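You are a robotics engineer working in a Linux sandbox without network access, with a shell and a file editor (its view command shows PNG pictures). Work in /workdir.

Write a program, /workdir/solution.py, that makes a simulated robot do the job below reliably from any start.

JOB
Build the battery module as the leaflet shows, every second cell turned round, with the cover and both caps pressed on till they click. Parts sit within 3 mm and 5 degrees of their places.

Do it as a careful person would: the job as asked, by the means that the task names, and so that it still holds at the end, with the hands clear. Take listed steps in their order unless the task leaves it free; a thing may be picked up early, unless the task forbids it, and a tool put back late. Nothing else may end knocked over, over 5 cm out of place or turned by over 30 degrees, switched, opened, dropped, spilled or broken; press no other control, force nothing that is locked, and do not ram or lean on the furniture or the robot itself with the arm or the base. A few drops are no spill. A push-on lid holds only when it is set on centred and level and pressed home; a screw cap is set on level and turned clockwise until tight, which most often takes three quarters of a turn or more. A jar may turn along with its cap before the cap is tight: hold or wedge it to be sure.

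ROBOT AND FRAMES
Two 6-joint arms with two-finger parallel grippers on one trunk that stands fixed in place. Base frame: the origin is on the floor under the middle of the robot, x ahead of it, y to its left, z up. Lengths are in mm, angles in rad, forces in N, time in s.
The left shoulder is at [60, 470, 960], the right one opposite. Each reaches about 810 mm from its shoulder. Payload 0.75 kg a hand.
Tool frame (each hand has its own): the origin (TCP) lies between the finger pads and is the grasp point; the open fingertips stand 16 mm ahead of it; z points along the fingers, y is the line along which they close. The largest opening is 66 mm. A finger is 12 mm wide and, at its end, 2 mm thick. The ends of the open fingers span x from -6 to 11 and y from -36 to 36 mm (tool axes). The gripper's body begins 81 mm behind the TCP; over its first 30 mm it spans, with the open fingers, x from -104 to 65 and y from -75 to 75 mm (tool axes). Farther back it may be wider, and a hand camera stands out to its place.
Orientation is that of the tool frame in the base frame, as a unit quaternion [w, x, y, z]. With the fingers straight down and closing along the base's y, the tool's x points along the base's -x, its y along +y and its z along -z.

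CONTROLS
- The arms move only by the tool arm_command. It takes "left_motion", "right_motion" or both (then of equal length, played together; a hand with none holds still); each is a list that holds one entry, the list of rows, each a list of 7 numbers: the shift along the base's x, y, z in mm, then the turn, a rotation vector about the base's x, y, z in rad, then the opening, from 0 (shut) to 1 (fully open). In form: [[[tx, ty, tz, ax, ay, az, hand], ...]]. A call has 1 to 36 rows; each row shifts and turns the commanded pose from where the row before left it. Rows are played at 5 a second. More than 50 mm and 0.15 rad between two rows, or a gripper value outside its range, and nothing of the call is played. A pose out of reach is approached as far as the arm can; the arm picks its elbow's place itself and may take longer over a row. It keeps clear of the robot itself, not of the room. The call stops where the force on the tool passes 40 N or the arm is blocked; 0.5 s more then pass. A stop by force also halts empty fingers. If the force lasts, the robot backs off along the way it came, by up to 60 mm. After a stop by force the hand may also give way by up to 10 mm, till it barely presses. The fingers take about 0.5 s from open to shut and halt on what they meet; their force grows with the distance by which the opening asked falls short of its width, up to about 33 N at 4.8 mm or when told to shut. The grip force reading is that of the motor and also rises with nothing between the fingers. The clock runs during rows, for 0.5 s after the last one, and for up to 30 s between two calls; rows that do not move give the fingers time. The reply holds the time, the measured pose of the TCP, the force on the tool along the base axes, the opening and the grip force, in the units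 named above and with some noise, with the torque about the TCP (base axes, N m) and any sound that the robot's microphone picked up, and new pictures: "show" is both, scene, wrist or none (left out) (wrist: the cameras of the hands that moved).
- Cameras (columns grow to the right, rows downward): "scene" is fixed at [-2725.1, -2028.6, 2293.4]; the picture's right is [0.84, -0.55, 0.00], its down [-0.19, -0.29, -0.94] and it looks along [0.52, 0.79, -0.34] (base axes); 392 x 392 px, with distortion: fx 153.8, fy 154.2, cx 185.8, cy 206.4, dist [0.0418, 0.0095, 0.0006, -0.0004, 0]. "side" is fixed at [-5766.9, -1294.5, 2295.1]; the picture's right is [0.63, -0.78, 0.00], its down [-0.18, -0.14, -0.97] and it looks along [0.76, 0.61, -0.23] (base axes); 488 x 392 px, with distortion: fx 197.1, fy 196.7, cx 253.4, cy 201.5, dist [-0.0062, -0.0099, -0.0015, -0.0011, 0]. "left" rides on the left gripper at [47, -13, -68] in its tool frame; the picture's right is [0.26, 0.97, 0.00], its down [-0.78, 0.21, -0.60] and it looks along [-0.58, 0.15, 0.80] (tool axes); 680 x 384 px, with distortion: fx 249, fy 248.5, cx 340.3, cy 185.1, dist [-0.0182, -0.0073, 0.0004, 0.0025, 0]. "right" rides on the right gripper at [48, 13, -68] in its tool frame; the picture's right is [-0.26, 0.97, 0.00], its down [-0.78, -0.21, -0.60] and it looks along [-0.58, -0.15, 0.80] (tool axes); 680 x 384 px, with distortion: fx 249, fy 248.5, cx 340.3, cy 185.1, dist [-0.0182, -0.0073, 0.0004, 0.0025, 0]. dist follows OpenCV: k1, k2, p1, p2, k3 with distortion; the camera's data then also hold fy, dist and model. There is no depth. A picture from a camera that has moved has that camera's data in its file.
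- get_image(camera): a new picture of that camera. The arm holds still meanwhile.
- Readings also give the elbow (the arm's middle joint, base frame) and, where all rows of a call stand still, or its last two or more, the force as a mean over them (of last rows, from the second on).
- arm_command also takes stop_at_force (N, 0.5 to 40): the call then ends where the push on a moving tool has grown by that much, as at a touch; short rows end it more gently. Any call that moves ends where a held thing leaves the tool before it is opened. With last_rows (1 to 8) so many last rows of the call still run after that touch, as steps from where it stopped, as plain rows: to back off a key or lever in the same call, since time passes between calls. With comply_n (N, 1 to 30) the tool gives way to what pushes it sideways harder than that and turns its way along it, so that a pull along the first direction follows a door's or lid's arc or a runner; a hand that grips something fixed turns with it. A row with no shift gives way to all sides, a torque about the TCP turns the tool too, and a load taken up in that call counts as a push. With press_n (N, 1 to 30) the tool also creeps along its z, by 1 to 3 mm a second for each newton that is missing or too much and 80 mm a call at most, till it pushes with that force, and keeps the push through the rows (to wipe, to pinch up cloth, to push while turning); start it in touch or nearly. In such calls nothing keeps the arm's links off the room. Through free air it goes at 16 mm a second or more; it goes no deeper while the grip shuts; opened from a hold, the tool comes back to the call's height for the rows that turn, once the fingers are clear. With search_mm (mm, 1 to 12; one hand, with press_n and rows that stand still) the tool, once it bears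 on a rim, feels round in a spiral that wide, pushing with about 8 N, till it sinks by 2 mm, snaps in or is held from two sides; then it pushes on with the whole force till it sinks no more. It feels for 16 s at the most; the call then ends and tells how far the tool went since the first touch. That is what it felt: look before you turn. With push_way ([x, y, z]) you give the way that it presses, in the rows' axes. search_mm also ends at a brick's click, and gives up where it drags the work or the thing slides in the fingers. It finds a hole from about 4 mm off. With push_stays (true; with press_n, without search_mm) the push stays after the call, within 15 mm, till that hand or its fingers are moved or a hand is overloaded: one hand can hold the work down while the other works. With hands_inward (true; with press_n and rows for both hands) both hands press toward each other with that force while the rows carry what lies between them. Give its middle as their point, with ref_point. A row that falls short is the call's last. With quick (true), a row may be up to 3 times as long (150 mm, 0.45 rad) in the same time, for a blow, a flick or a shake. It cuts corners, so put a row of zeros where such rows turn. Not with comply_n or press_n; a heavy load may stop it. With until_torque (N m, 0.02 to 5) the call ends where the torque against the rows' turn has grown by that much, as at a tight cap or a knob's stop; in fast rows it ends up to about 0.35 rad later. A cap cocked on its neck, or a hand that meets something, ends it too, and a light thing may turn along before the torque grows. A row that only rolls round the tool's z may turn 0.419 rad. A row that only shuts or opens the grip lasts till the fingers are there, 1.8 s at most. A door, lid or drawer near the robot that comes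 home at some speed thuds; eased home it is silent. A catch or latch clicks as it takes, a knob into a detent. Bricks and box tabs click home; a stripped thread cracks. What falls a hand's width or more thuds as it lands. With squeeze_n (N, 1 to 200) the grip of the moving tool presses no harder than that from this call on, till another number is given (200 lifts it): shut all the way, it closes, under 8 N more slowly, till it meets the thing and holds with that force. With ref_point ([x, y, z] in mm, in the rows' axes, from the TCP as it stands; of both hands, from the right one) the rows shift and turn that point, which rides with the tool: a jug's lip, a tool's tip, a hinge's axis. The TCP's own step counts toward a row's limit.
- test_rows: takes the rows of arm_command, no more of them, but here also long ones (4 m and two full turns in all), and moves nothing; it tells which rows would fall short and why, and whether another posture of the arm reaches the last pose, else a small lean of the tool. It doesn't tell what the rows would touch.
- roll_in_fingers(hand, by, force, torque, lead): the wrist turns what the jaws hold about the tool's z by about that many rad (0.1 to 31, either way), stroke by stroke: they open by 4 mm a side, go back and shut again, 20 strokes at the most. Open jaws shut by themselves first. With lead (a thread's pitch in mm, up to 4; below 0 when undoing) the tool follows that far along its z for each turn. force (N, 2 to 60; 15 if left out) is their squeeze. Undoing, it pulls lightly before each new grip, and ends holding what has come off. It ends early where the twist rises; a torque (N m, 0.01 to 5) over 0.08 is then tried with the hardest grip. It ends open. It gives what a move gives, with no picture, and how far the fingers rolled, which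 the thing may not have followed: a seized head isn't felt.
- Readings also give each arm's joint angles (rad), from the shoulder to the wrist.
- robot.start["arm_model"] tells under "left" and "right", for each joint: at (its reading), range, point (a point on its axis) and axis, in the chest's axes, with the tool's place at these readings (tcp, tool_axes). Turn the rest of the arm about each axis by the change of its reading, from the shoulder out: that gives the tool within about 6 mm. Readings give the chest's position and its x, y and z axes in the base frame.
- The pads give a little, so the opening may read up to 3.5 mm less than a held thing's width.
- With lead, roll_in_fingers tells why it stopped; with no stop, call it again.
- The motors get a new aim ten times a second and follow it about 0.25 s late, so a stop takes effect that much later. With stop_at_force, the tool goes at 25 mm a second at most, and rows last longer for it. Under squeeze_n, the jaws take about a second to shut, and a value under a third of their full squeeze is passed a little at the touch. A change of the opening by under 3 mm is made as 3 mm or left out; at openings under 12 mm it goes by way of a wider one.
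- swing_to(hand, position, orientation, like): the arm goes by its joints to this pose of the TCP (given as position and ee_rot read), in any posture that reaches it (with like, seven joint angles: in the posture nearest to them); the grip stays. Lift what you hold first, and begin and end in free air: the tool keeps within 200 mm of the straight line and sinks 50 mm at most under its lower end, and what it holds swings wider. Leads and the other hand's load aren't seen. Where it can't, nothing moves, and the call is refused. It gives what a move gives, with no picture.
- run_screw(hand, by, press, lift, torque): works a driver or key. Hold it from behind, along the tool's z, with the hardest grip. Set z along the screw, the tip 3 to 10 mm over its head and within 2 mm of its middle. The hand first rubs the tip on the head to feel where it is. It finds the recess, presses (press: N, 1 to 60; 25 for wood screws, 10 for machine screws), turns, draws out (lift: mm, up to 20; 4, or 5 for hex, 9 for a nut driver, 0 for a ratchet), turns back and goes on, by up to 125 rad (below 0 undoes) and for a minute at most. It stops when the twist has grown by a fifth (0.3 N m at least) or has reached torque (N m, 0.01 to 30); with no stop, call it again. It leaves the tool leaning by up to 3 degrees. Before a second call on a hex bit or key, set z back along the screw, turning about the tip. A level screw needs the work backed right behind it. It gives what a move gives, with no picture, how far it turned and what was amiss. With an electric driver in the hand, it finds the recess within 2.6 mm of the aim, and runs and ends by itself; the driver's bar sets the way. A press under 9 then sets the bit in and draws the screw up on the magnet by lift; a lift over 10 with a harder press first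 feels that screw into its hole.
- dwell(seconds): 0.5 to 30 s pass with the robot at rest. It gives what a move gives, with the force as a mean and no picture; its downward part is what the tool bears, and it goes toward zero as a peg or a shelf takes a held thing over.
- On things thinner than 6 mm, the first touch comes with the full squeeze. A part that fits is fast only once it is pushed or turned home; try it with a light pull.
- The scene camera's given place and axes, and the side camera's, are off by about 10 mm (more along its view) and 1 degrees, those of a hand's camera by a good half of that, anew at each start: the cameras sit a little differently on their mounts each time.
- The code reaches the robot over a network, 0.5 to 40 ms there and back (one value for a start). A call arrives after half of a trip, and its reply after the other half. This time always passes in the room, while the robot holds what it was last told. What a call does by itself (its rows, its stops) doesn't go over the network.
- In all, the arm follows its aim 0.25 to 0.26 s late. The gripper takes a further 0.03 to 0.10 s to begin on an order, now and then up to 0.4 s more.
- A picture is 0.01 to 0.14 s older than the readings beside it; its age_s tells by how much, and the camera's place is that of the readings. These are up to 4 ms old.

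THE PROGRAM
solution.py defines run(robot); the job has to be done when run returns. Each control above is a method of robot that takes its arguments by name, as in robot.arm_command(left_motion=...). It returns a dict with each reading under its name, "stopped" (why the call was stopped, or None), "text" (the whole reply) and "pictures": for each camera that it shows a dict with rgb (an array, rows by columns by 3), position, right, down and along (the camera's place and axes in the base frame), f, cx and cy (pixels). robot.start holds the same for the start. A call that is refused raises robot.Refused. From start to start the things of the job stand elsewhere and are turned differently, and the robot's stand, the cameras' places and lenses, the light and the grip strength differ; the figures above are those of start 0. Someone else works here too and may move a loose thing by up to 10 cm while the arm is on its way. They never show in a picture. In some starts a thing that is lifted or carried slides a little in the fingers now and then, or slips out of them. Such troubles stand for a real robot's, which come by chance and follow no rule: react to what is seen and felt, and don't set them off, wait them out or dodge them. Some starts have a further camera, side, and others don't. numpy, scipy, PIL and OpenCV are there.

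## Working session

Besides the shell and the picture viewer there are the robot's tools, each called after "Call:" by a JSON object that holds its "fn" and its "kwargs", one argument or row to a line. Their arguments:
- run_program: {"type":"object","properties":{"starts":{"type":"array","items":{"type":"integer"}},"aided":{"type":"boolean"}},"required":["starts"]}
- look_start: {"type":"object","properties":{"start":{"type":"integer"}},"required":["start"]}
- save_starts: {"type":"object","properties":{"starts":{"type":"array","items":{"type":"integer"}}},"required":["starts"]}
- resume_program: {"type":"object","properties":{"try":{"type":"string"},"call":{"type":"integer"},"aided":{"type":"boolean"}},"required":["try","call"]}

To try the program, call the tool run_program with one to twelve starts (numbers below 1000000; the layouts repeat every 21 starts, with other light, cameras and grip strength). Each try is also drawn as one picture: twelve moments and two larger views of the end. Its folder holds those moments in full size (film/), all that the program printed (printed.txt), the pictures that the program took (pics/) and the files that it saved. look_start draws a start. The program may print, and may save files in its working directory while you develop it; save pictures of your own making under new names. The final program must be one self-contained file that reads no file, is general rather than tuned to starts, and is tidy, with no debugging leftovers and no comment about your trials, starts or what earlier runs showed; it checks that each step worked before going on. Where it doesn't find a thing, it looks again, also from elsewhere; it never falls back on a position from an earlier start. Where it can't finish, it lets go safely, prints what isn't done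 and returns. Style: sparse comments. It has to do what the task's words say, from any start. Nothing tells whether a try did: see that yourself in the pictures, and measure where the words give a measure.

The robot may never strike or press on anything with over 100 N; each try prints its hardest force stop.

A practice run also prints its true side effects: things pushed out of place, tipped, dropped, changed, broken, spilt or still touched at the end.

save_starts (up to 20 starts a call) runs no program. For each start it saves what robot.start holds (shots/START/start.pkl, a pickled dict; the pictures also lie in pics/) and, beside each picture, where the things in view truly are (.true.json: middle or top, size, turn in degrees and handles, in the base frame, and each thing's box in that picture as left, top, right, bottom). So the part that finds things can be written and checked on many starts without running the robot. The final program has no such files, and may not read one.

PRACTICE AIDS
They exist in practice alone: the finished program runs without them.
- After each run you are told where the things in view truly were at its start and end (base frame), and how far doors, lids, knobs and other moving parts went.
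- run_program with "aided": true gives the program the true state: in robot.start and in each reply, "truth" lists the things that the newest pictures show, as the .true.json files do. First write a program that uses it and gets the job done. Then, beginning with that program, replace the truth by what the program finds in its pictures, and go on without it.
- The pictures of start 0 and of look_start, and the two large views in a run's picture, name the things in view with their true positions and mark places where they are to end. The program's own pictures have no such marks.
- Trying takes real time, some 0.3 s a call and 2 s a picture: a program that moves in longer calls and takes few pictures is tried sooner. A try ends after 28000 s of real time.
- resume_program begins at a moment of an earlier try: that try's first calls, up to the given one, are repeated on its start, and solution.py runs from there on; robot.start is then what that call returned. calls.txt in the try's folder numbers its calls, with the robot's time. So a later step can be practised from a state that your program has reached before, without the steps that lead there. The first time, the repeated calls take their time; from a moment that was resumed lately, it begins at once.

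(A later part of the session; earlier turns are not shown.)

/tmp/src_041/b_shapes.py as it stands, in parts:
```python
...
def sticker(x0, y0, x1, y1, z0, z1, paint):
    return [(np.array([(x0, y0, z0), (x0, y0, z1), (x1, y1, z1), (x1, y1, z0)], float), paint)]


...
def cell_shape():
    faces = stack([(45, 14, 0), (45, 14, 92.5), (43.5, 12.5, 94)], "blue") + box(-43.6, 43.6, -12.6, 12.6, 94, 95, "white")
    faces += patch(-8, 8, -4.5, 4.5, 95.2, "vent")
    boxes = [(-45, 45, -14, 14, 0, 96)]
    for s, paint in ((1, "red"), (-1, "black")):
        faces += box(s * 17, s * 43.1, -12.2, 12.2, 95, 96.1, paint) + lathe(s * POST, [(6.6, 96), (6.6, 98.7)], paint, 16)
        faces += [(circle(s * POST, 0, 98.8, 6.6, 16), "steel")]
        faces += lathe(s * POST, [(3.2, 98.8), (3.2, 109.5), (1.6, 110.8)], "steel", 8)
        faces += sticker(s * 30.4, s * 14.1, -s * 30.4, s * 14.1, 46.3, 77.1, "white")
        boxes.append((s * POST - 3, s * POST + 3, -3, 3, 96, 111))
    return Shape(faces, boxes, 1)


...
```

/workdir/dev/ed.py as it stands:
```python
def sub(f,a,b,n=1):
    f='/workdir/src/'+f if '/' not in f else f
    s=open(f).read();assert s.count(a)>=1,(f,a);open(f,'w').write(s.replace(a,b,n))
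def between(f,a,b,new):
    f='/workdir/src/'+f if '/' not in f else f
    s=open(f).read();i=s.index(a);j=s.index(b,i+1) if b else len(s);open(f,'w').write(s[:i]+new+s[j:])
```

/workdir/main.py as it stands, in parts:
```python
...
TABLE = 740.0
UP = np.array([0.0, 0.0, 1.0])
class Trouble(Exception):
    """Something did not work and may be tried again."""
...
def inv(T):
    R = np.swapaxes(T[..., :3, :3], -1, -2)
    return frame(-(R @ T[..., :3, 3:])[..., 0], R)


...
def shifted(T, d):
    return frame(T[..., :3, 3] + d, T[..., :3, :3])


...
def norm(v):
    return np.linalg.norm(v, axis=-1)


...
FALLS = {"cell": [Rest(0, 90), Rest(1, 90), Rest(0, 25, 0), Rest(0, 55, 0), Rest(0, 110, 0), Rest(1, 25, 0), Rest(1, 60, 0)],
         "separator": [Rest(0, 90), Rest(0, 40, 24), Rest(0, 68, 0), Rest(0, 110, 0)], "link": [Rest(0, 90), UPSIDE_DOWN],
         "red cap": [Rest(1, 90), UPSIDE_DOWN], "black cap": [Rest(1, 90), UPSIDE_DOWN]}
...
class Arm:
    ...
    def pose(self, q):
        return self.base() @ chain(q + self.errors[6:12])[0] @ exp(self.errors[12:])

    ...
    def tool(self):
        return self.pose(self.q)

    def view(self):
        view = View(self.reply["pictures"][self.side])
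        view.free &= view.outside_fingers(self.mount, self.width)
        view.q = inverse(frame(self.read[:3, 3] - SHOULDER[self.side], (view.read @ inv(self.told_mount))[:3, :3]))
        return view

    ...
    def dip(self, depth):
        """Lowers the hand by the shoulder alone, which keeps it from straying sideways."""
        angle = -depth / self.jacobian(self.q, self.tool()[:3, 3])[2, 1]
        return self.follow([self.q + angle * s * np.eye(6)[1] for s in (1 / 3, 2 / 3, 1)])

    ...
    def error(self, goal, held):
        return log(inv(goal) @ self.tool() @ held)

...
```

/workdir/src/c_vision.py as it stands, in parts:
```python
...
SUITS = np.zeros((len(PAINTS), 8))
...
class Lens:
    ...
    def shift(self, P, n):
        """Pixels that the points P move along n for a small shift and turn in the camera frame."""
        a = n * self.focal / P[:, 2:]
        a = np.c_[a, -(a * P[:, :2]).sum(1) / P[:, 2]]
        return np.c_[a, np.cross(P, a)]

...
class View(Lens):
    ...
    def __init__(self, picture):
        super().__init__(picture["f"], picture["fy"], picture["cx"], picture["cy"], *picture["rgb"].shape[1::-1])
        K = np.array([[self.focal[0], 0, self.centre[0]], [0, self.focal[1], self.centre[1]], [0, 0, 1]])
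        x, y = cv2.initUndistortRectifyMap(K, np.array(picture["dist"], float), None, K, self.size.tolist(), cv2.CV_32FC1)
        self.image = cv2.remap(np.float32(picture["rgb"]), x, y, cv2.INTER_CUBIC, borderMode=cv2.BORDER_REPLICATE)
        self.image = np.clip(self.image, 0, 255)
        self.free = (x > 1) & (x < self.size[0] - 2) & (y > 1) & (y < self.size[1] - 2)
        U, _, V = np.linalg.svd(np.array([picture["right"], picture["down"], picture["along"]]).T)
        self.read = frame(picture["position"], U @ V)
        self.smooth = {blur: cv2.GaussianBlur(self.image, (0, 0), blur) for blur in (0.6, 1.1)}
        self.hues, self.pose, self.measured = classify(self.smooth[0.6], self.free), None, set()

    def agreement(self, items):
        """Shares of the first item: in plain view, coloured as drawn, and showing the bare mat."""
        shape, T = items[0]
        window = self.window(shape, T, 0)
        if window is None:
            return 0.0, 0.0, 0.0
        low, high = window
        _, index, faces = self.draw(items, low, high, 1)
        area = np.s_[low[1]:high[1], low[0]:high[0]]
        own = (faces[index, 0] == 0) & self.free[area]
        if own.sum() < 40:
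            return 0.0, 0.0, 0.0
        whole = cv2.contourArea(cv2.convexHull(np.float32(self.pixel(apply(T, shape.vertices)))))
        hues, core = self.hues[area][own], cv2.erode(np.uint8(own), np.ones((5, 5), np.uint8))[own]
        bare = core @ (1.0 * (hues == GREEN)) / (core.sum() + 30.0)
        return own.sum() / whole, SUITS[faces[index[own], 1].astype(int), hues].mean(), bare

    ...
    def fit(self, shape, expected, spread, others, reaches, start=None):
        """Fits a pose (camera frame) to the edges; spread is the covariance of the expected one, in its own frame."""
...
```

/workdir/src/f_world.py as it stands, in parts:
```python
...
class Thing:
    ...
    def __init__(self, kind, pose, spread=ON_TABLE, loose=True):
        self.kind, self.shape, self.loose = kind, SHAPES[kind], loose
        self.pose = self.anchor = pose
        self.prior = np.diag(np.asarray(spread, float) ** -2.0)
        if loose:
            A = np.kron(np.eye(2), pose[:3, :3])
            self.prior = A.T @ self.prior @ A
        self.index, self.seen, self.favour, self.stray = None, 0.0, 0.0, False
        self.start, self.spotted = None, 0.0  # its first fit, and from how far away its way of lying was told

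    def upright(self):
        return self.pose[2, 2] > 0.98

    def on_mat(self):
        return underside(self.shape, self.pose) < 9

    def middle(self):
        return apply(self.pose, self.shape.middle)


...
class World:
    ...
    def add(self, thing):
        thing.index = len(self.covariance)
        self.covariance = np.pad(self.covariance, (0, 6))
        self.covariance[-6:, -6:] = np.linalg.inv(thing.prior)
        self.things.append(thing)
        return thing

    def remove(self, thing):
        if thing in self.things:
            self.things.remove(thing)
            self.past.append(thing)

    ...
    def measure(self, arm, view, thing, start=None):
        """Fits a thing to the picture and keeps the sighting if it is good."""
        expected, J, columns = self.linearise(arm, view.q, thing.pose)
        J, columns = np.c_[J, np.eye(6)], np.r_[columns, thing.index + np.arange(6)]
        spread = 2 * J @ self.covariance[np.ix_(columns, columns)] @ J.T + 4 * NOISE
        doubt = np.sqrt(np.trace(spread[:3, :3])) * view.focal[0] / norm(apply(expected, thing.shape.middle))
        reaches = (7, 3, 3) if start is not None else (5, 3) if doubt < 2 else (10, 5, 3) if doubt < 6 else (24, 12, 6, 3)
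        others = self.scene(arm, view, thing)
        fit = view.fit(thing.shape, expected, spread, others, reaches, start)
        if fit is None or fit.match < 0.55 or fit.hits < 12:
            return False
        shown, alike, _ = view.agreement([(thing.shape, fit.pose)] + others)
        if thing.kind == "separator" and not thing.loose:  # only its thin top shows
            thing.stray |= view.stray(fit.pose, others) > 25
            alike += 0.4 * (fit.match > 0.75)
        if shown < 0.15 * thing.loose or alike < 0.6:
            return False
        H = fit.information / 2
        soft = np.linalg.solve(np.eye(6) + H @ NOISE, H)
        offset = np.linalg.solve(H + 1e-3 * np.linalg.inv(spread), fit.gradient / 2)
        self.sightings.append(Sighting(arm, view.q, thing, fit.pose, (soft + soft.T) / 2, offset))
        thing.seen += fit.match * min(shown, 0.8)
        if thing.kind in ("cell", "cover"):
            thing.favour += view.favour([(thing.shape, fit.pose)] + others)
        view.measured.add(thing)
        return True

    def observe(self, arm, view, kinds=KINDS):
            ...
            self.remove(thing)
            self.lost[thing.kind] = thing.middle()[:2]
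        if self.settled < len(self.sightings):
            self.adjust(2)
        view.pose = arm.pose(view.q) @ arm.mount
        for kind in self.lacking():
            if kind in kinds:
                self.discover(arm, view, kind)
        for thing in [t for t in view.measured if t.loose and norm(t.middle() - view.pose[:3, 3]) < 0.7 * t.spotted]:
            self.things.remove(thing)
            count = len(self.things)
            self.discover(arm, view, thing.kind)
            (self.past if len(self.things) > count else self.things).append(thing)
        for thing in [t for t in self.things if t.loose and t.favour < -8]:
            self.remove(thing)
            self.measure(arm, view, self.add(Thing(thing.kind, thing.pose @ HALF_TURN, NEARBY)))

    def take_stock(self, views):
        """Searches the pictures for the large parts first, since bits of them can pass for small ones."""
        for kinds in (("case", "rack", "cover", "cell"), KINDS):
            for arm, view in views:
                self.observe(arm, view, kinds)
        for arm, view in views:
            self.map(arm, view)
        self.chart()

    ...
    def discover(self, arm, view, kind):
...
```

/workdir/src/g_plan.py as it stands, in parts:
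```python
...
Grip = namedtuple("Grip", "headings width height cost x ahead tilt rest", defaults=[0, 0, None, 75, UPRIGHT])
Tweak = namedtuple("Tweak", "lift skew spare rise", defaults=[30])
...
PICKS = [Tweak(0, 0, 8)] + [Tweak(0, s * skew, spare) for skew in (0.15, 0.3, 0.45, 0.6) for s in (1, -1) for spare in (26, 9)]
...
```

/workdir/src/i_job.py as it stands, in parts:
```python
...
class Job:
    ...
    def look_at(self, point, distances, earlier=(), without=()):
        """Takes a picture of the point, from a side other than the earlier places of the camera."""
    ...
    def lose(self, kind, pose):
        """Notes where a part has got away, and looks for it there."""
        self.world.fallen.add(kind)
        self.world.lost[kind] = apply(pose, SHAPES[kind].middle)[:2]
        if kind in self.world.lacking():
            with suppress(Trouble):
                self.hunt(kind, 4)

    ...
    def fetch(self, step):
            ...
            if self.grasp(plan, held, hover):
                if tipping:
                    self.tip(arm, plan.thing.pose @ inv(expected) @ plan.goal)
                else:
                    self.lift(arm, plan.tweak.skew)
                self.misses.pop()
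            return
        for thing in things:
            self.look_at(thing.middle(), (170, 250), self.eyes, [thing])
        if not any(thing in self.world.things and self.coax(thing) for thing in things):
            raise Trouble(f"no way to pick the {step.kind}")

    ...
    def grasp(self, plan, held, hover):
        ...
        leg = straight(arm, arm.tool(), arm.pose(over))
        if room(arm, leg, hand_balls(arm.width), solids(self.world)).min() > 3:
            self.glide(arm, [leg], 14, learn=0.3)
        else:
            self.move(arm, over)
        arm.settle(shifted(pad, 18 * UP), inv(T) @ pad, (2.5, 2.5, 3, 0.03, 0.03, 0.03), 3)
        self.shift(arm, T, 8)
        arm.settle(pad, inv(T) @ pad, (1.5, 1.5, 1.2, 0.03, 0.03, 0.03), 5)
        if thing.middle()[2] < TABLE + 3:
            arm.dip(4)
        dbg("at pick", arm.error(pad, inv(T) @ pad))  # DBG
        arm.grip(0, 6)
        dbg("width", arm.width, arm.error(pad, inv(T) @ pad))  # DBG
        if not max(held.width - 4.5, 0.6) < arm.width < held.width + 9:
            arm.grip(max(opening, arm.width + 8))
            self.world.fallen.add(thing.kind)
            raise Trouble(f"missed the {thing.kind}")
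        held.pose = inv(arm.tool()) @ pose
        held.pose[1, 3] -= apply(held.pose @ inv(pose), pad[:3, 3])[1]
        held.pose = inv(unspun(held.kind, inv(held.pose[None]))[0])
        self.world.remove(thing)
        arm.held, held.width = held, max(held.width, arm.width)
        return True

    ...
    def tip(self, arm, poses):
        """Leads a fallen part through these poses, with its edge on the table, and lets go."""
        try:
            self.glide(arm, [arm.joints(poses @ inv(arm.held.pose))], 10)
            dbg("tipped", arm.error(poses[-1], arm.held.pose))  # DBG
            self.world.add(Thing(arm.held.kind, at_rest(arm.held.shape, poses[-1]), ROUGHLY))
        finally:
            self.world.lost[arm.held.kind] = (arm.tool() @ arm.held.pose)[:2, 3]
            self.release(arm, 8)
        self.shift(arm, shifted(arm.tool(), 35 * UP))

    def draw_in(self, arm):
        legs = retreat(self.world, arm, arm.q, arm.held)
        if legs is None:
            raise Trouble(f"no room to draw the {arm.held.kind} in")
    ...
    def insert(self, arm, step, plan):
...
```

View /tmp/m.png

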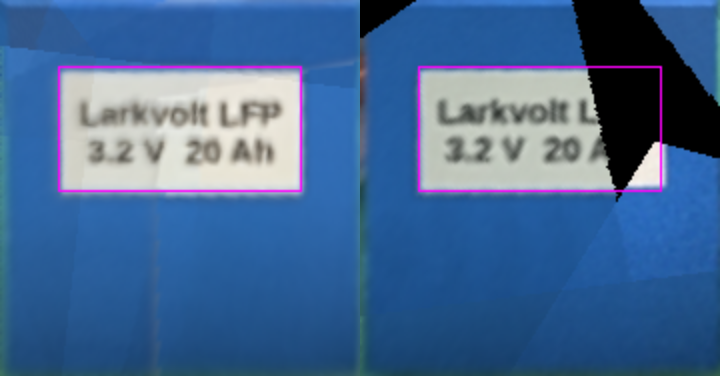

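```bash
cd /workdir; sed -n 1,215p src/g_plan.py
```

```text
# ---------------------------------------------------------------- planning

Grasp = namedtuple("Grasp", "pose width cost firm")
# A family of grasps of a part in some rest: the fingertips reach down to a height, with the pads over x
# or the tips so far ahead of the middle.
Grip = namedtuple("Grip", "headings width height cost x ahead tilt rest", defaults=[0, 0, None, 75, UPRIGHT])
Tweak = namedtuple("Tweak", "lift skew spare rise", defaults=[30])
Plan = namedtuple("Plan", "cost arm thing grasp tweak goal lift final")
# Jaws that close askew turn a part into line, which brings far parts within reach.
PICKS = [Tweak(0, 0, 8)] + [Tweak(0, s * skew, spare) for skew in (0.15, 0.3, 0.45, 0.6) for s in (1, -1) for spare in (26, 9)]
ROBOT_BODY = (frame(), np.array([[(-300, 200), (-700, 700), (500, 832)]], float))
PAD, GAZE = np.array([3.5, 0, 10]), np.array([-0.5, 0, 0.86])
WEIGHT = {"cell": 5.3}
# The ways to lay a part down for a new grasp, other than upright only.
LAYS = {"separator": [Rest(0, 90), Rest(0, -90)], "link": [UPRIGHT, Rest(0, 90), Rest(0, -90)],
        "red cap": [UPRIGHT, Rest(1, 90), Rest(1, -90)], "black cap": [UPRIGHT, Rest(1, 90), Rest(1, -90)]}
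SHAKY = 7.0  # a grasp that costs this much only serves to bring a part nearer


def finger_points():
    points = []
    for z in (16, 13, 10, 6, 2, -3, -8, -14, -20, -27, -34, -42, -52, -62):
        back, front, outer = -0.8 + 0.366 * (z - 16), 8.9 - 0.2 * (z - 16), min(2.3 - 0.43 * (z - 16), 28)
        for x in np.linspace(back, front if z > -45 else 30, 3 if z > -10 else 5):
            points += [(x, 0.1 * (16 - z), z), (x, outer, z)]
        points += [(x, outer / 2, z) for x in (back, front) if z < 4]
    return np.array(points)


FINGER_POINTS = finger_points()
BODY_BALLS = np.array([(x, y, -80, 22) for x in (-12, 12) for y in (-55, -28, 0, 28, 55)]
                      + [(0, 0, z, 42) for z in (-115, -150, -185, -215)] + [(47, y, -74, 21) for y in (-13, 13)]
                      + [(x, y, -104, 26) for x in (-50, -82) for y in (-8, 8)], float)

FOREARM_BALLS = np.array([(0, 0, -z, 36) for z in (40, 85, 130, 175)], float)


def hand_balls(width, held=None):
    """Balls (x, y, z, radius) that cover the hand and what it holds, in the tool frame."""
    points = [(FINGER_POINTS + (0, width / 2, 0)) * (1, s, 1) for s in (1, -1)]
    if held:
        points.append(apply(held.pose, part_balls(held.kind)[:, :3]))
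    points = np.vstack(points)
    return np.vstack([np.c_[points, np.zeros(len(points))], BODY_BALLS])


@lru_cache(None)
def part_balls(kind):
    return np.vstack([list(itertools.product(*(np.linspace(a, b, int((b - a) / 22) + 2) for a, b in extent), [0]))
                      for extent in SHAPES[kind].boxes])


def solids(world, without=()):
    return [(t.pose, t.shape.boxes) for t in world.things if t not in without] + world.boards + [ROBOT_BODY]


def clearance(poses, balls, obstacles, table=True):
    """The least gap, 30 at most, that the balls have at each of these poses."""
    P = np.float32(apply(poses, balls[:, :3]))
    radii = np.broadcast_to(np.float32(balls[:, 3]), P.shape[:2])
    gaps = np.minimum(P[..., 2] - TABLE - radii, 30) if table else np.full(P.shape[:2], 30.0)
    for pose, boxes in obstacles:
        Q = apply(np.float32(inv(pose)), P)
        low, high = boxes[..., 0].min(0), boxes[..., 1].max(0)
        near = (np.abs(Q - (low + high) / 2) - (high - low) / 2).max(-1) < radii + 30
        d = np.abs(Q[near][:, None] - boxes.mean(2)) - np.ptp(boxes, axis=2) / 2
        d = norm(np.maximum(d, 0)) + np.minimum(d.max(-1), 0)
        gaps[near] = np.minimum(gaps[near], d.min(1, initial=99) - radii[near])
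    return gaps.min(1)


def room(arm, q, balls, obstacles, table=True):
    return np.minimum(clearance(arm.pose(q), balls, obstacles, table), clearance(arm.forearm(q), FOREARM_BALLS, obstacles))


@lru_cache(None)
def grasps(kind):
    """Tool poses in the part's frame, with the width gripped and a cost."""
    across, along = (0, np.pi), (np.pi / 2, -np.pi / 2)
    round_about = np.arange(12) * np.pi / 6
    cap = [Grip(round_about, 24, 10), Grip(round_about, 24, 4, 2, tilt=90, rest=UPSIDE_DOWN)]
    grips = {"cell": [Grip(across, 28, 83), Grip([0], 28, 83, 1.2, -12), Grip([np.pi], 28, 83, 1.2, 12)]
             + [Grip(round_about, 6.4, 100, SHAKY, x, tilt=100) for x in (POST, -POST)],
             "separator": [Grip(across, 3, 72), Grip(across, 3, 81, 0.7), Grip(along, 24, 80, 5, ahead=-0.7, tilt=135)],
             "link": [Grip(across, 18.2, 5), Grip(along, 16.2, 8, 0.2), Grip(along, 16.2, 6, 2, ahead=4),
                      Grip(along, 52, 7, 3, ahead=4, tilt=90, rest=UPSIDE_DOWN)],
             "cover": [Grip(along, 14, 37), Grip(across, 56, 37, 0.5)], "red cap": cap, "black cap": cap}[kind]
    found, tips = [], FINGER_POINTS[:6] * (1, 0, 1)
    for grip in grips:
        base = frame() if grip.rest == UPRIGHT else inv(shifted(rest_pose(kind, grip.rest), -TABLE * UP))
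        for heading, tilt, flip in itertools.product(grip.headings, np.radians(range(0, grip.tilt + 1, 5)), (0, np.pi)):
            R, forward = tool_down(heading, tilt) @ turn(2, flip), turn(2, heading)[:, 0]
            p = (grip.x, 0, 0) - R @ PAD
            p[2] = grip.height - (tips @ R[2]).min()
            if grip.ahead is not None:
                p += forward * (grip.ahead - ((tips @ R.T + p) @ forward).max())
            cost = grip.cost + (tilt / 0.8) ** 2 + 1.5 * (grip.width == 3 and flip > 0)
            if not SHAPES[kind].turns:  # the camera must see a cap from the side
                cost += 8 * max(abs((base[2, :3] @ R) @ GAZE) - 0.7, 0)
            found.append((base @ frame(p, R), grip.width, cost, grip.cost < SHAKY))
    return Grasp(*map(np.array, zip(*found)))


def unspun(kind, tools):
    """Tool poses in a part's frame; round a round part they are turned so that the jaws close along its y."""
    return tools if SHAPES[kind].turns else frame(R=turn(2, np.arctan2(tools[:, 0, 1], tools[:, 1, 1]))) @ tools


def strain(q, margin=0.02):
    """A cost for postures near the joints' limits; endless beyond them."""
    _, shoulder, elbow, roll, pitch, spin = np.moveaxis(q, -1, 0)
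    soft = np.maximum([12 * (shoulder - 1.12), 4 * (1.1 - elbow), 8 * (0.8 - elbow), 3 * (0.55 - pitch),
                       4 * (pitch - 1.85), np.abs(spin) - 2.6], 0).sum(0)
    return np.where(slack(q) > margin, soft + 0.1 * roll ** 2, np.inf)


def crowding(gap, least):
    return np.where(gap > least, 0.15 * np.maximum(6 - gap, 0), np.inf)


def grasp_costs(arm, kind, G, pose, obstacles, tweaks, least, wanted=True):
    """The cost of each wanted grasp of a part at this pose, and the tweak that gives it."""
    costs, chosen = np.full(len(G.cost), np.inf), np.zeros(len(G.cost), int)
    for k, tweak in enumerate(tweaks):
        raised = shifted(pose, tweak.lift * UP)
        turned = raised @ planar(0, 0, 0, tweak.skew)
        overlap = max(-clearance(turned[None], part_balls(kind), obstacles, False)[0], 0) if tweak.skew else 0
        if overlap > 22:
            continue
        T = turned @ G.pose
        q = arm.joints(T)
        reach = strain(np.array([q, arm.joints(shifted(T, (tweak.rise - tweak.lift) * UP))]), 0.02 * np.sign(least)).max(0)
        reach += 0.02 * tweak.lift + 5 * abs(tweak.skew) + 0.3 * overlap + 0.6 * arm.overload(q, WEIGHT.get(kind, 0))
        for width in np.unique(G.width):
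            todo = np.flatnonzero(wanted & (reach < costs) & (G.width == width))
            if len(todo):
                balls = hand_balls(min(width + 2 * tweak.spare, OPEN))
                own = clearance(T[todo], balls, [(raised, SHAPES[kind].boxes)], False) + 3 * (not tweak.skew)
                cost = reach[todo] + crowding(np.minimum(room(arm, q[todo], balls, obstacles), own), least)
                better = cost < costs[todo]
                costs[todo[better]], chosen[todo[better]] = cost[better], k
    return costs, chosen


def staging_places(world, kind, rest, obstacles):
    """Poses on the bare mat, well clear of its edges and of other things."""
    free = cv2.distanceTransform(np.uint8(world.table & (world.mat >= 1)), cv2.DIST_L2, 5) * MAP_STEP
    T = at_rest(SHAPES[kind], rest_pose(kind, rest))
    radius = norm(apply(T, SHAPES[kind].vertices)[:, :2]).max() + 25 * (rest != UPRIGHT)
    spots = world.grid[::5, ::5][free[::5, ::5] > radius + 12]
    gaps = clearance(frame(np.c_[spots, np.full(len(spots), TABLE + 5)]), np.array([(0, 0, 0, radius)]), obstacles, False)
    return np.array([planar(x, y, 0, k * np.pi / 8) @ T for x, y in spots[gaps > 14] for k in range(16)]).reshape(-1, 4, 4)


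class Planner:
    """Ways to bring a part to a step's place, straight or by way of the table."""

    def __init__(self, world, step):
        self.world, self.step, self.kind = world, step, step.kind
        self.placing = {arm: self.finals(arm, grasps(self.kind), 0.8) for arm in world.arms}

    def finals(self, arm, G, least):
        """For each grasp, the cost of the best goal, that goal, and the lift at which to let go."""
        goals, tweaks = self.step.goals(self.world), [Tweak(lift, 0, 2.5, self.step.gates[0].height + 10) for lift in self.step.lifts]
        obstacles = solids(self.world, [self.step.thing])
        tried = [grasp_costs(arm, self.kind, G, goal, obstacles, tweaks, least, G.firm) for goal, _ in goals]
        costs = np.array([own + extra for (own, _), (_, extra) in zip(tried, goals)])
        return costs.min(0), [(goals[k][0], tweaks[tried[k][1][i]].lift) for i, k in enumerate(costs.argmin(0))]

    def picks(self, things, shunned):
        """Plans that begin with a pick, best first."""
        G, found, picking = grasps(self.kind), [], {}
        for arm, thing in itertools.product(self.world.arms, things):
            tweaks = PICKS if thing.upright() and thing.on_mat() else PICKS[:1] + [Tweak(0, 0, 3)]
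            cost, chosen = grasp_costs(arm, self.kind, G, thing.pose, solids(self.world, [thing]), tweaks, 2)
            tweak = [tweaks[k] for k in chosen]
            picking[arm, thing] = cost + G.cost + shunned(arm, thing), tweak
            total, ends = picking[arm, thing][0] + self.placing[arm][0], self.placing[arm][1]
            found += [Plan(total[i], arm, thing, i, tweak[i], *ends[i], True)
                      for i in np.argsort(total)[:6] if np.isfinite(total[i])]
        if min([plan.cost for plan in found], default=np.inf) > 4:
            for (arm, thing), (cost, tweak) in picking.items():
                found += [Plan(total, arm, thing, i, tweak[i], place, 0, False)
                          for total, i, place in self.detours(arm, G, cost, thing.pose, solids(self.world, [thing]))]
        best = {(plan.arm, plan.thing, plan.grasp): plan for plan in sorted(found, key=lambda plan: -plan.cost)}
        return sorted(best.values(), key=lambda plan: plan.cost)

    def places(self, arm):
        """Plans for the part that the arm holds, best first."""
        G = Grasp(inv(arm.held.pose)[None], np.array([arm.held.width]), np.zeros(1), np.ones(1, bool))
        (cost,), (end,) = self.finals(arm, G, -0.7)
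        if np.isfinite(cost):
            yield Plan(cost, arm, None, 0, None, *end, True)
        found = self.detours(arm, G, G.cost, arm.tool(), solids(self.world))
        for total, _, place in sorted(found, key=lambda f: f[0]):
            yield Plan(total, arm, None, 0, None, place, 0, False)

    def detours(self, arm, first, costs, start, obstacles):
        """Places on the table that one of the first grasps reaches and from which the goal can be reached."""
        first, found = first._replace(pose=unspun(self.kind, first.pose)), []
        for rest in LAYS.get(self.kind, [UPRIGHT]):
            if min([cost for cost, _, _ in found], default=np.inf) > costs.min() + 12:
                found += self.stagings(arm, first, costs, start, obstacles, rest)
        return found

    def stagings(self, arm, first, costs, start, obstacles, rest):
        G, found, places = grasps(self.kind), [], staging_places(self.world, self.kind, rest, obstacles)
        lying = rest != UPRIGHT

        def leg(arm, G, own):
            down = (rest_pose(self.kind, rest) @ G.pose)[:, 2]
            own = own + np.where((down[:, 2] < -0.2) & (np.abs(down[:, 1]) < 0.1), lying * 3 * (1 + down[:, 2]), np.inf)
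            distinct = np.unique(np.c_[own, G.pose.reshape(-1, 16)].round(3), axis=0, return_index=True)[1]
            best = distinct[np.isfinite(own[distinct])][:30]
            q = arm.joints(places[:, None] @ G.pose[best])
```

```bash
cd /workdir; sed -n 215,424p src/g_plan.py; cat src/h_steps.py
```

```text
            q = arm.joints(places[:, None] @ G.pose[best])
            return (strain(q) + 0.6 * arm.overload(q, WEIGHT.get(self.kind, 0)) + own[best]).min(1, initial=np.inf)

        rough = leg(arm, first, costs)
        if np.isinf(rough).all():
            return []
        places, rough = places[np.isfinite(rough)], rough[np.isfinite(rough)]
        onward = np.min([leg(a, G, G.cost + self.placing[a][0]) for a in self.world.arms], 0)
        again = leg(arm, G, G.cost) + 15
        rough += np.minimum(onward, again) + 0.002 * norm(places[:, :2, 3] - start[:2, 3])
        for _ in range(12):
            if rough.min() == np.inf:
                break
            k = rough.argmin()
            rough[norm(places[:, :2, 3] - places[k, :2, 3]) < 30] += 0.7
            rough[k] = np.inf
            down = costs + grasp_costs(arm, self.kind, first, places[k], obstacles, [Tweak(7 * lying, 0, 4)], 3,
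                                       costs < costs.min() + 3 + 6 * lying)[0]
            then = min((G.cost + self.placing[a][0] + grasp_costs(a, self.kind, G, places[k], obstacles, PICKS[:1], 4 - 2 * lying,
                                                                  np.isfinite(self.placing[a][0]))[0]).min() for a in self.world.arms)
            if np.isfinite(down.min() + min(then, again[k])):
                found.append((down.min() + min(then, again[k]) + 3 + 3 * lying, down.argmin(), places[k]))
        return found


def tipped(pose, shares):
    """A fallen cell's poses as it is tipped upright about the lowest edge of its foot."""
    foot, axis = apply(pose, corners(-45, 45, -14, 14, 0, 0)), np.cross(pose[:3, 2], UP)
    edge = frame(foot[foot[:, 2] < foot[:, 2].min() + 3].mean(0))
    R = Rotation.from_rotvec(np.outer(shares, axis / norm(axis)) * np.arccos(pose[2, 2])).as_matrix()
    return edge @ frame(R=R) @ inv(edge) @ pose


def raisings(world, thing, shunned):
    """Plans that tip a fallen cell upright, or drag it to where that can be done, with its poses on the way; best first."""
    G, obstacles, weight = grasps(thing.kind), solids(world, [thing]), WEIGHT[thing.kind] / 2
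    arc, middle, found = tipped(thing.pose, np.linspace(0, 1, 13)), thing.middle() * (1, 1, 0), []
    for arm in world.arms:
        costs = grasp_costs(arm, thing.kind, G, thing.pose, obstacles, [Tweak(0, 0, 6, 10)], 2)[0] + shunned(arm, thing)
        costs += ~G.firm + 3 * np.abs((thing.pose @ G.pose)[:, 2, 1])
        use, inward = np.argsort(costs)[:40], (arm.base()[:3, 3] - middle) * (1, 1, 0)
        for pull, side, yaw in itertools.product((0, 50, 100, 150, -50), (0, 55, -55, 110, -110), np.arange(-3, 4) * 0.4):
            d = (pull * inward + side * np.cross(UP, inward)) / norm(inward)
            if arc[-1, 2, 3] > TABLE + 7 and norm(d) < 1:
                continue
            drag = np.array([planar(*middle + s * d, s * yaw) @ frame(-middle) for s in np.linspace(0, 1, 9)])
            path = np.concatenate([arc[:1], drag @ arc[1], drag[-1] @ arc])
            q = arm.joints(path[:, None] @ G.pose[use])
            total = costs[use] + (strain(q) + 3 * arm.overload(q, weight)).max(0) + 0.025 * norm(d) + 3 * abs(yaw)
            total[np.abs(np.diff(q, axis=0)).max((0, 2)) > 0.5] = np.inf
            found += [(total[k], arm, use[k], path, norm(d) + abs(yaw) > 0) for k in np.argsort(total)[:3] if np.isfinite(total[k])]
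    for cost, arm, i, path, dragged in sorted(found, key=lambda f: f[0])[:600]:
        if (room(arm, arm.joints(path @ G.pose[i]), hand_balls(G.width[i] + 12), obstacles).min() > 2
                and clearance(path, part_balls(thing.kind), obstacles, False).min() > min(clearance(path[:1], part_balls(thing.kind), obstacles, False)[0] - 2, 5)
                and world.on_table(path[:, :2, 3]).all()):
            yield Plan(cost, arm, thing, i, Tweak(0, 0, 6), path[:11] if dragged else arc, 0, False)


def pokes(world, point, without, favourite=None, sides=(0, 0.2, -0.2)):
    """Arms and tool poses that put the shut fingertips on a point, with the hand in line with the arm; best first."""
    found, obstacles = [], solids(world, without)
    for arm in world.arms:
        d = point - arm.base()[:3, 3]
        for side, tilt, flip in itertools.product(sides, np.radians(range(10, 65, 5)), (0, 1)):
            R = tool_down(np.arctan2(d[1], d[0]) + side, tilt) @ turn(2, flip * np.pi)
            tip = FINGER[1, 1 - flip] * (1, 0, 1)
            T = frame(point - R @ tip, R)
            q = arm.joints(np.array([T, shifted(T, 25 * UP)]))
            cost = strain(q).max() + (tilt / 0.8) ** 2 + 4 * abs(side) + 0.5 * flip + 0.5 * (arm is not favourite)
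            if np.isfinite(cost):
                found.append((cost + crowding(room(arm, q[:1], hand_balls(0), obstacles)[0], 1.5), arm, T, tip))
    return [f[1:] for f in sorted(found, key=lambda f: f[0]) if np.isfinite(f[0])]


def drags(world, thing):
    """Arms, tool poses and shifts with which a fingertip on a low part slides it to a freer, nearer spot; best first."""
    obstacles, balls, R, size = solids(world, [thing]), part_balls(thing.kind), thing.pose[:3, :3], thing.shape.high - thing.shape.low
    top = thing.middle() + UP * (size / 2 / (np.abs(R[2]) + 1e-6)).min()
    shifts = np.array([length * turn(2, k * np.pi / 8)[:, 0] for length in (50, 90, 130, 170) for k in range(16)])
    costs = (np.min([np.abs(norm((top + shifts - p)[:, :2]) - 430) for p in SHOULDER.values()], 0) / 60 + norm(shifts) / 150
             - clearance(frame(top + shifts), np.array([(0, 0, 0, size.max() / 2 + 40)]), obstacles, False) / 15)
    least = min(clearance(thing.pose[None], balls, obstacles, False)[0], 4) - 2
    for d in shifts[np.argsort(costs)] if top[2] < TABLE + 40 else []:
        path = shifted(thing.pose, np.linspace(0, 1, 12)[:, None] * d)
        if clearance(path, balls, obstacles, False).min() > least and world.on_table(apply(path, thing.shape.middle)[:, :2]).all():
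            point = top + R @ (d @ R * (size > 60)) * 25 / norm(d)
            for arm, T, _ in pokes(world, point, [thing], sides=(0, 0.5, -0.5, 1, -1, 1.5, -1.5))[:12]:
                leg = straight(arm, T, shifted(T, d))
                if np.isfinite(strain(leg)).all() and room(arm, leg, hand_balls(0), obstacles, False).min() > 2:
                    yield arm, T, d
                    break


def within_reach(arm, T):
    """The pose, drawn in toward the shoulder where it is too far."""
    d = apply(T, (0, 0, -HAND)) - arm.base()[:3, 3]
    level = norm(d[..., :2])
    excess = np.maximum(level - np.sqrt(np.maximum(598 ** 2 - d[..., 2] ** 2, 1)), 0)
    return shifted(T, -d * (1, 1, 0) * (excess / level)[..., None])


def postures(arm, poses):
    """The nearest that the arm gets to these poses."""
    q = arm.joints(within_reach(arm, poses))
    q[:, 4] = np.clip(q[:, 4], LOW[4], HIGH[4])
    return q


def straight(arm, A, B, weight=0.0, step=6.0):
    """Postures along a line. Where the shoulder is too weak to rise, the elbow makes up the height."""
    d, offsets = log(inv(A) @ B), arm.errors[6:12]
    count = int(max(norm(d[:3]) / step, norm(d[3:]) / 0.04)) + 1
    path = postures(arm, np.array([A @ exp(d * s) for s in np.linspace(0, 1, count + 1)]))
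    for before, q in zip(path, path[1:]):
        if q[1] < before[1] and arm.overload(before, weight):
            q[:] = with_shoulder(q + offsets, before[1] + offsets[1]) - offsets
    return path


def crossings(arm, a, b, direct):
    """Ways from one posture to another: level ones first, with the hand turning either way, then straight in the joints."""
    A, B, shoulder = arm.pose(a), arm.pose(b), arm.base()[:3, 3]
    s = np.linspace(0, 1, 41)
    ends = np.array([apply(T, (0, 0, -HAND)) - shoulder for T in (A, B)])
    r, azimuth, z = (np.interp(s, (0, 1), v) for v in (norm(ends[:, :2]), np.arctan2(ends[:, 1], ends[:, 0]), ends[:, 2]))
    wrists = [np.linspace(*ends, 41)] * direct + [np.c_[radius * np.cos(azimuth), radius * np.sin(azimuth), z]
                                                  for radius in (r, r - 70 * np.sin(np.pi * s))]
    D = B[:3, :3] @ A[:3, :3].T
    yaw = np.arctan2(D[1, 0] - D[0, 1], D[0, 0] + D[1, 1])
    for swing, wrist in itertools.product((yaw, yaw - np.copysign(2 * np.pi, yaw)), wrists):
        lean = rotvec(turn(2, -swing) @ D)
        R = turn(2, swing * s) @ Rotation.from_rotvec(lean * s[:, None]).as_matrix() @ A[:3, :3]
        yield postures(arm, frame(shoulder + wrist + HAND * R[:, :, 2], R))
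    yield np.linspace(a, b, 41)


def route(world, arm, start, goal, held, width, without=()):
    """Legs of joint angles that lead clear of everything: up, across and down. None if there are none."""
    A, B, weight = arm.pose(start), arm.pose(goal), held.weight if held else 0.0
    balls, obstacles = hand_balls(width, held), solids(world, without)
    ends = room(arm, np.array([start, goal]), balls, obstacles)
    drop = max(T[2, 3] - (apply(T, balls[:, :3])[:, 2] - balls[:, 3]).min() for T in (A, B))
    fallback = None

    def sound(path):
        change = np.diff(path, axis=0)
        return (slack(path).min() > min(slack(start), slack(goal), 0) - 0.03 and np.abs(change).max() < 0.45
                and np.minimum(change[:, 1], 0) @ (arm.overload(path[1:], weight) > RESERVE) > -0.004)

    low, high = [0, 50, 90], [135, 160, 190, 230, 280]
    for height in TABLE + drop + np.array(low + high if norm((A - B)[:2, 3]) < 120 else high + low[::-1]):
        up = straight(arm, A, shifted(A, max(height - A[2, 3], 0) * UP), weight, 12)
        down = straight(arm, shifted(B, max(height - B[2, 3], 0) * UP), B, 0, 12)
        if any(not sound(leg) or room(arm, leg, balls, obstacles).min() < min(end, 6) - 2
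               for leg, end in zip((up, down), ends)):
            continue
        for across in filter(sound, crossings(arm, up[-1], down[0], bool(held))):
            T = arm.pose(across)
            travelled = np.minimum(norm(T[:, :3, 3] - T[0, :3, 3]), norm(T[:, :3, 3] - T[-1, :3, 3]))
            if (room(arm, across, balls, obstacles) > np.minimum(8 + 0.3 * travelled, 24)).all():
                if not held or (T[:, 2, :3] @ A[2, :3]).min() > min(B[2, :3] @ A[2, :3], 0.94) - 0.01:
                    return up, across, down
                if not weight:
                    fallback = fallback or (up, across, down)
    return fallback


def retreat(world, arm, start, held, without=(), enough=np.inf):
    """Legs that draw a heavy part in along the table till the shoulder can lift it, after a step aside if need be."""
    A, balls, obstacles = arm.pose(start), hand_balls(held.width, held), solids(world, without)
    height = apply(A @ held.pose, part_balls(held.kind)[:, :3])[:, 2].min() - TABLE
    least = min(room(arm, start[None], balls, obstacles, False)[0], 8) - 2

    def clear(path):
        moved = norm((arm.pose(path) - A)[:, :2, 3])
        gaps = room(arm, path, balls, obstacles, False) - np.minimum(least + 0.2 * moved, 6)
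        return (gaps > 0) & (slack(path) > -0.03) & (path[:, 2] > min(0.65, start[2] - 0.02))

    best = min(arm.overload(start, held.weight + 0.4) - 0.3, enough if held.firm else np.inf), None
    for lift, angle, side in [(0, 0, 0), *itertools.product((15, 30, 60), (0.05, 0.1, 0.16, 0.23, 0.3, 0.4, 0.55) * held.firm, (1, -1))]:
        up = straight(arm, A, shifted(A, max(lift - height, 0) * UP), held.weight)
        aside = np.linspace(up[-1], up[-1] + side * angle * np.eye(6)[0], 30)
        B = arm.pose(up[0] + aside[-1] - up[-1])
        C = shifted(B, (0.5 - height) * UP)
        legs, inward = (up, aside, np.vstack([up[::-1] + aside[-1] - up[-1], straight(arm, B, C)])), np.r_[(arm.base() - C)[:2, 3], 0]
        for bearing in (0, 0.35, -0.35, 0.7, -0.7, 0.95, -0.95) * bool(clear(np.vstack(legs)).all()):
            pull = straight(arm, C, shifted(C, turn(2, bearing) @ inward * 260 / norm(inward)))
            left = arm.overload(pull, held.weight + 0.4)
            count = np.r_[clear(pull) & world.on_table(arm.pose(pull)[:, :2, 3]), False].argmin()
            needed = max(np.r_[left == 0, True].argmax() + 1, 2 if held.firm else 9)
            if count >= needed:
                return *legs, pull[:needed]
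            if count > 2 and left[count - 1] < best[0]:
                best = left[count - 1], (*legs, pull[:count])
    return best[1]


def viewpoints(world, arm, point, distances, without=()):
    """Postures, with their costs, from which the camera sees the point between the open fingers."""
    R = np.array([tool_down(heading, tilt) @ turn(2, flip) for heading in np.arange(16) * np.pi / 8
                  for tilt in np.radians([0, 15, 30, 45]) for flip in (0, np.pi)])
    T = np.concatenate([frame(point - R @ apply(arm.mount, (0, -0.08 * d, d)), R) for d in distances])
    q, rays = arm.joints(T), apply(T, arm.mount[:3, 3]) - point
    cost = strain(q) + 3 * (1 - rays[:, 2] / norm(rays)) + norm(rays) / 150 + 0.4 * np.abs(q - arm.q).max(1)
    keep = np.flatnonzero(np.isfinite(cost) & (rays[:, 2] > 0.5 * norm(rays)))
    keep = keep[room(arm, q[keep], hand_balls(OPEN), solids(world)) > 18]
    sight = point + np.linspace(0.12, 0.8, 16)[:, None, None] * rays[keep]
    gaps = clearance(frame(sight.reshape(-1, 3)), np.zeros((1, 4)), solids(world, without), False)
    cost[keep] += 0.2 * np.maximum(10 - gaps.reshape(16, -1).min(0), 0)
    return [(cost[i], q[i], point + rays[i]) for i in keep]
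# ---------------------------------------------------------------- the leaflet's steps

FLOOR, RIB, WASHER, COVER, HOLE = 5.0, 25.0, 104.0, 92.2, 27.0
# A narrow on a part's way down: its height over the seat, the play along x and y, the drop that shows it is passed,
# and the shift along y and lean with which to meet it.
Gate = namedtuple("Gate", "height x y drop shift lean", defaults=[3.5, 0, 0])
GATES = {"cell": [Gate(95, 3.0, 2.4), Gate(56, 2.6, 2.4), Gate(18, 2.6, 1.3)],
         "cell by the wall": [Gate(95, 3.0, 2.2, 3.5, -1.6, 0.015), Gate(56, 2.6, 2.2, 3.5, -0.8, 0.02), Gate(18, 2.6, 1.4, 3.5, 0.5, 0.022)],
         "separator": [Gate(76.5, 3.0, 1.2), Gate(36, 2.8, 2.0)], "link": [Gate(12, 1.6, 1.6)],
         "cover": [Gate(8.2, 1.0, 2.0, 2.8)], "red cap": [Gate(6, 1.2, 1.2, 2.3)], "black cap": [Gate(6, 1.2, 1.2, 2.3)]}
CLICKING = ("cover", "red cap", "black cap")
HARDEST = {"cell": 16, "separator": 7, "link": 23}
TOPS = {"cell": 95.0, "separator": 93.2, "link": 16.0, "cover": 51.0, "red cap": 22.0, "black cap": 22.0}


class Step:
    """A part's place in the case's frame, and how far above it the fingers may let go.

    A part that sits on others follows them where they are a little off.
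    """

    def __init__(self, name, kind, x, y, z, yaw, lifts=(0,), leans=(0,), on=()):
        self.name, self.kind, self.pose, self.lifts, self.leans, self.on = name, kind, planar(x, y, z, yaw), lifts, leans, on
        self.gates, self.thing, self.done = GATES[kind], None, False

    def place(self, world):
        return world.all("case")[0].pose @ self.pose

    def seat(self, world):
        place, shift = self.place(world), np.zeros(3)
        for step in self.on:
            point = np.r_[self.pose[0, 3], step.pose[1, 3] if len(self.on) > 1 else self.pose[1, 3], self.pose[2, 3]]
            shift += apply(step.thing.pose @ inv(step.pose), point) - apply(place @ inv(self.pose), point)
        return shifted(place, np.clip(shift / max(len(self.on), 1), -2.5, 2.5) * (1, 1, 0))

    def goals(self, world):
        """The poses that would do, with a cost for those that lean."""
        turns = SHAPES[self.kind].turns or 12
        return [(self.seat(world) @ frame(R=turn(2, k * 2 * np.pi / turns) @ turn(0, a) @ turn(1, b)), 12 * (abs(a) + abs(b)))
                for k in range(turns) for a in self.leans for b in self.leans]

    def offset(self, world):
        """How far the part is from its place, in mm and rad, and how far it stands proud of it."""
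        T = inv(self.place(world)) @ self.thing.pose
        yaw, turns = np.arctan2(T[1, 0], T[0, 0]), self.thing.shape.turns
        T = T @ planar(0, 0, 0, (wrap(yaw * turns) / turns if turns else 0) - yaw)
        shift = apply(T, self.thing.shape.middle) - self.thing.shape.middle
        return norm(shift), norm(rotvec(T[:3, :3])), shift[2]


def leaflet_steps():
    slot = {k: (2.5 - k) * PITCH for k in (1, 2, 3, 4)}
    cells = {k: Step(f"cell {k}", "cell", 0, slot[k], FLOOR, 0 if k % 2 else np.pi, (0, 4, 8, 11, 14, 15.5)) for k in (1, 3, 2, 4)}
    cells[1].gates = cells[4].gates = GATES["cell by the wall"]
    separators = [Step(f"separator {k}", "separator", 0, (2 - k) * PITCH, RIB, 0, (0, 4, 8, 14, 20, 26)) for k in (1, 2, 3)]
    links = [Step(f"link {k}-{k + 1}", "link", POST if k % 2 else -POST, (2 - k) * PITCH, WASHER, np.pi / 2,
                  (0, 3, 5, 7), (0, -0.14, 0.14), (cells[k], cells[k + 1])) for k in (1, 3, 2)]
    cover = Step("cover", "cover", 0, 0, COVER, 0)
    caps = [Step(kind, kind, -POST, slot[k], COVER + HOLE, 0, on=(cover,)) for kind, k in (("black cap", 1), ("red cap", 4))]
    return [*cells.values(), *separators, *links, cover, *caps]
```

```bash
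cd /workdir; python3 - <<'EOF'
import sys;sys.path.insert(0,'dev')
from ed import *
sub('b_shapes.py','sticker(s * 30.4, s * 14.1, -s * 30.4, s * 14.1, 46.3, 77.1, "white")','sticker(-s * 30.4, s * 14.1, s * 30.4, s * 14.1, 46.3, 77.1, "white")')
sub('c_vision.py','return own.sum() / whole, SUITS','return own.sum() / min(whole, max(own.sum(), 15000)), SUITS')
sub('c_vision.py','None, set()','None, {}')
sub('f_world.py','''            self.prior = A.T @ self.prior @ A
''','''            self.prior = A.T @ self.prior @ A
        self.prior[5, 5] += 1e5 * (self.shape.turns == 0)
''')
sub('f_world.py','        view.measured.add(thing)\n','        view.measured[thing] = fit.match\n')
between('f_world.py','        for thing in [t for t in view.measured if t.loose and norm','        for thing in [t for t in self.things if t.loose and t.favour','''        for thing in list(view.measured):
            if thing.loose and thing.kind in FALLS and norm(thing.middle() - view.pose[:3, 3]) < 0.7 * thing.spotted:
                self.reconsider(arm, view, thing)
''')
sub('f_world.py','''    def take_stock(self, views):''','''    def reconsider(self, arm, view, thing):
        """Tells anew, from a closer view, in which way a part lies."""
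        self.things.remove(thing)
        count = len(self.things)
        self.discover(arm, view, thing.kind)
        for other in self.things[count:count + 1]:
            if norm(other.middle() - thing.middle()) < 40:
                thing.spotted, turned = other.spotted, other.pose[:3, 2] @ thing.pose[:3, 2] < 0.95
                if turned and (view.measured[other] > view.measured[thing] or not thing.shape.turns):
                    return self.past.append(thing)
                self.remove(other)
        self.things.append(thing)

    def take_stock(self, views):''')
sub('g_plan.py','''"separator": [Grip(across, 3, 72), Grip(across, 3, 81, 0.7), Grip(along, 24, 80, 5, ahead=-0.7, tilt=135)],''',
'''"separator": [Grip(across, 3, 72), Grip(across, 3, 81, 0.7), Grip(along, 24, 80, 3, ahead=4, tilt=135),
                           Grip(along, 24, 80, 5, ahead=-0.7, tilt=135)],''')
sub('g_plan.py','''        for width in np.unique(G.width):
''','''        for width in np.unique(G.width[G.width < 40] if tweak.skew else G.width):
''')
sub('g_plan.py','''            tweaks = PICKS if thing.upright() and thing.on_mat() else PICKS[:1] + [Tweak(0, 0, 3)]''',
'''            pliant = thing.upright() and thing.on_mat() and self.kind != "separator"
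            tweaks = PICKS if pliant else PICKS[:1] + [Tweak(0, 0, 3)]''')
sub('i_job.py','''            self.look_at(thing.middle(), (170, 250), self.eyes, [thing])
            raise Trouble(f"the {thing.kind} does not show clearly")''','''            view = self.look_at(thing.middle(), (170, 250), self.eyes, [thing])
            if view and thing not in view.measured:
                self.world.remove(thing)
                self.lose(thing.kind, thing.pose)
            raise Trouble(f"the {thing.kind} does not show clearly")''')
sub('i_job.py','''        if thing.middle()[2] < TABLE + 3:
            arm.dip(4)
''','''        if norm(arm.error(pad, inv(T) @ pad)[:3]) > 8:
            raise Trouble(f"the hand does not get to the {thing.kind}")
        if thing.kind == "separator" and held.width > 15 and not thing.upright():
            arm.dip(4)
''')
sub('i_job.py','''            self.world.fallen.add(thing.kind)
            raise Trouble(f"missed the {thing.kind}")
''','''            self.shift(arm, shifted(arm.tool(), 35 * UP))
            self.world.remove(thing)
            self.lose(thing.kind, thing.pose)
            raise Trouble(f"missed the {thing.kind}")
''')
EOF
python3 dev/build.py; cd dev;  python3 t_see.py cover start129:392;python3 t_see.py cell start126:170 start126:175 start132:189 start132:193 2>&1 | grep -v truth; (time python3 t_survey.py 4 8 9 10 14 19) 2>&1 | tail -20; grep -n "130 \|131 \|132 \|133 " ../runs/041_start131/log.txt | cut -c1-200 | head; python3 tr.py 041_start131 126 134 | cut -c1-170
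```

```text
start129:392
  dist 141 spotted 222 seen 0.75 agree [1.   0.97 0.  ] [ 760.77 -409.77  765.53] [ 0. -0.  1.]
    fit (np.float64(0.82), np.int64(381), array([1.  , 0.97, 0.  ]))
    measure True
  truth [(array([ 763., -402.,  765.]), -141.0)]
start126:170
  dist 177 spotted 225 seen 1.58 agree [1.   0.83 0.01] [371.59 194.22 754.07] [-0.  1.  0.]
    fit (np.float64(0.82), np.int64(371), array([1.  , 0.85, 0.01]))
    measure True
start126:175
  dist 196 spotted 225 seen 2.36 agree [0.98 0.59 0.07] [371.45 194.21 754.07] [-0.  1.  0.]
    fit (np.float64(0.79), np.int64(320), array([0.98, 0.59, 0.07]))
    measure False
start132:189
  dist 142 spotted 0 seen 0.79 agree [1.   0.94 0.  ] [325.61 182.38 754.08] [ 0. -1. -0.]
    fit (np.float64(0.97), np.int64(372), array([1.  , 0.95, 0.  ]))
    measure True
start132:193
  dist 144 spotted 0 seen 1.54 agree [1.   0.94 0.  ] [325.96 182.81 754.09] [-0. -1.  0.]
    fit (np.float64(0.92), np.int64(349), array([1.  , 0.96, 0.  ]))
    measure True
4 found 15 miss [] extra [] maxerr 1.7 rms 0.63 yaw 0.5 minseen 2.4 favour [4611, 2032, 2238, 2448, 11319] past 1 8.8s
8 found 15 miss [] extra [] maxerr 1.1 rms 0.49 yaw 0.4 minseen 1.6 favour [1946, 1909, 1608, 3136, 6292] past 1 7.9s
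9 found 15 miss [] extra [] maxerr 1.9 rms 0.64 yaw 0.5 minseen 1.6 favour [1717, 1667, 3006, 722, 1189] past 0 7.3s
10 found 15 miss [] extra [] maxerr 1.3 rms 0.49 yaw 1.1 minseen 1.8 favour [4083, 1643, 2917, 7528, 933] past 0 7.9s
14 found 15 miss [] extra [] maxerr 1.8 rms 0.62 yaw 0.5 minseen 1.6 favour [2544, 2187, 2835, 5224, 2571] past 0 6.3s
19 found 15 miss [] extra [] maxerr 1.6 rms 0.64 yaw 0.4 minseen 1.6 favour [2770, 2245, 2404, 3410, 12258] past 0 7.4s

real	0m46.094s
user	0m59.863s
sys	0m1.956s
7:31 == cell 1 t=132 cpu=25 275MB
77:130   # arm_command stopped in row 17 (left hand): the force on the tool passed its limit at 40 N (the readings are from after the stop); the commanded pose is now the measured one
78:130 TROUBLE stopped in row 17 (left hand): the force on the tool passed its limit at 40 N (the readings are from
79:130 == cell 4 t=446 cpu=62 305MB
80:130 place cell 4 (295.0 25.0 740.0) cost 4.9 0 False over 0.0 q2 1.32
81:132   # arm_command stopped in row 3 (left hand): the force on the tool passed its limit at 40 N (the readings are from after the stop); the commanded pose is now the measured one
82:132 TROUBLE stopped in row 3 (left hand): the force on the tool passed its limit at 40 N (the readings are from 
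83:132 == cell 4 t=448 cpu=63 305MB
84:132 place cell 4 (295.0 25.0 740.0) cost 4.9 0 False over 0.0 q2 1.32
281:429 grip 0.97 133 [0.0 0.1 0.2 | -0.0 0.1 -0.0] 22.60
126 l  6 dq   -1   -0   -1    3   -1    1 | q-lead   -1   32    4    7    0    1 | q-aim   -1   32    4    7    0    1 | F   -2    1   -0 
127 l  5 dq    0   -1   -2    2    3   -0 | q-lead   -1   71   15    9   -1    1 | q-aim   -1   43    7    9    3    0 | F    5   -3   -3 
128 l 36 dq    3  -23   22   -9   -8   11 | q-lead   -4   92  -70   14   29  -22 | q-aim   -4   92  -70   14   29  -22 | F   12   -8   -1 STOP
129 swing_to
130 l 36 dq   -3    7 -640   45  613 -326 | q-lead   14  135  -53   29   14  -85 | q-aim   14  135  -53   29   14  -85 | F   10   -6    2 STOP
131 swing_to
132 l 36 dq   -1   -5   26    6    6   15 | q-lead    9   80  -76   18   41  -42 | q-aim    9   80  -76   18   41  -42 | F   12   -6    2 STOP
133 swing_to
134 l 36 dq   -7  -41   72    3  -11   48 | q-lead    2   32   -3   16    8   -1 | q-aim    2   32   -3   16    8   -1 | F   10   -6    2 
q [-0.54  0.79  0.53 -0.51  1.77 -1.84] learnt   -0   -1    0    1    1    2 /    1    1    0   -2    2   -2
```

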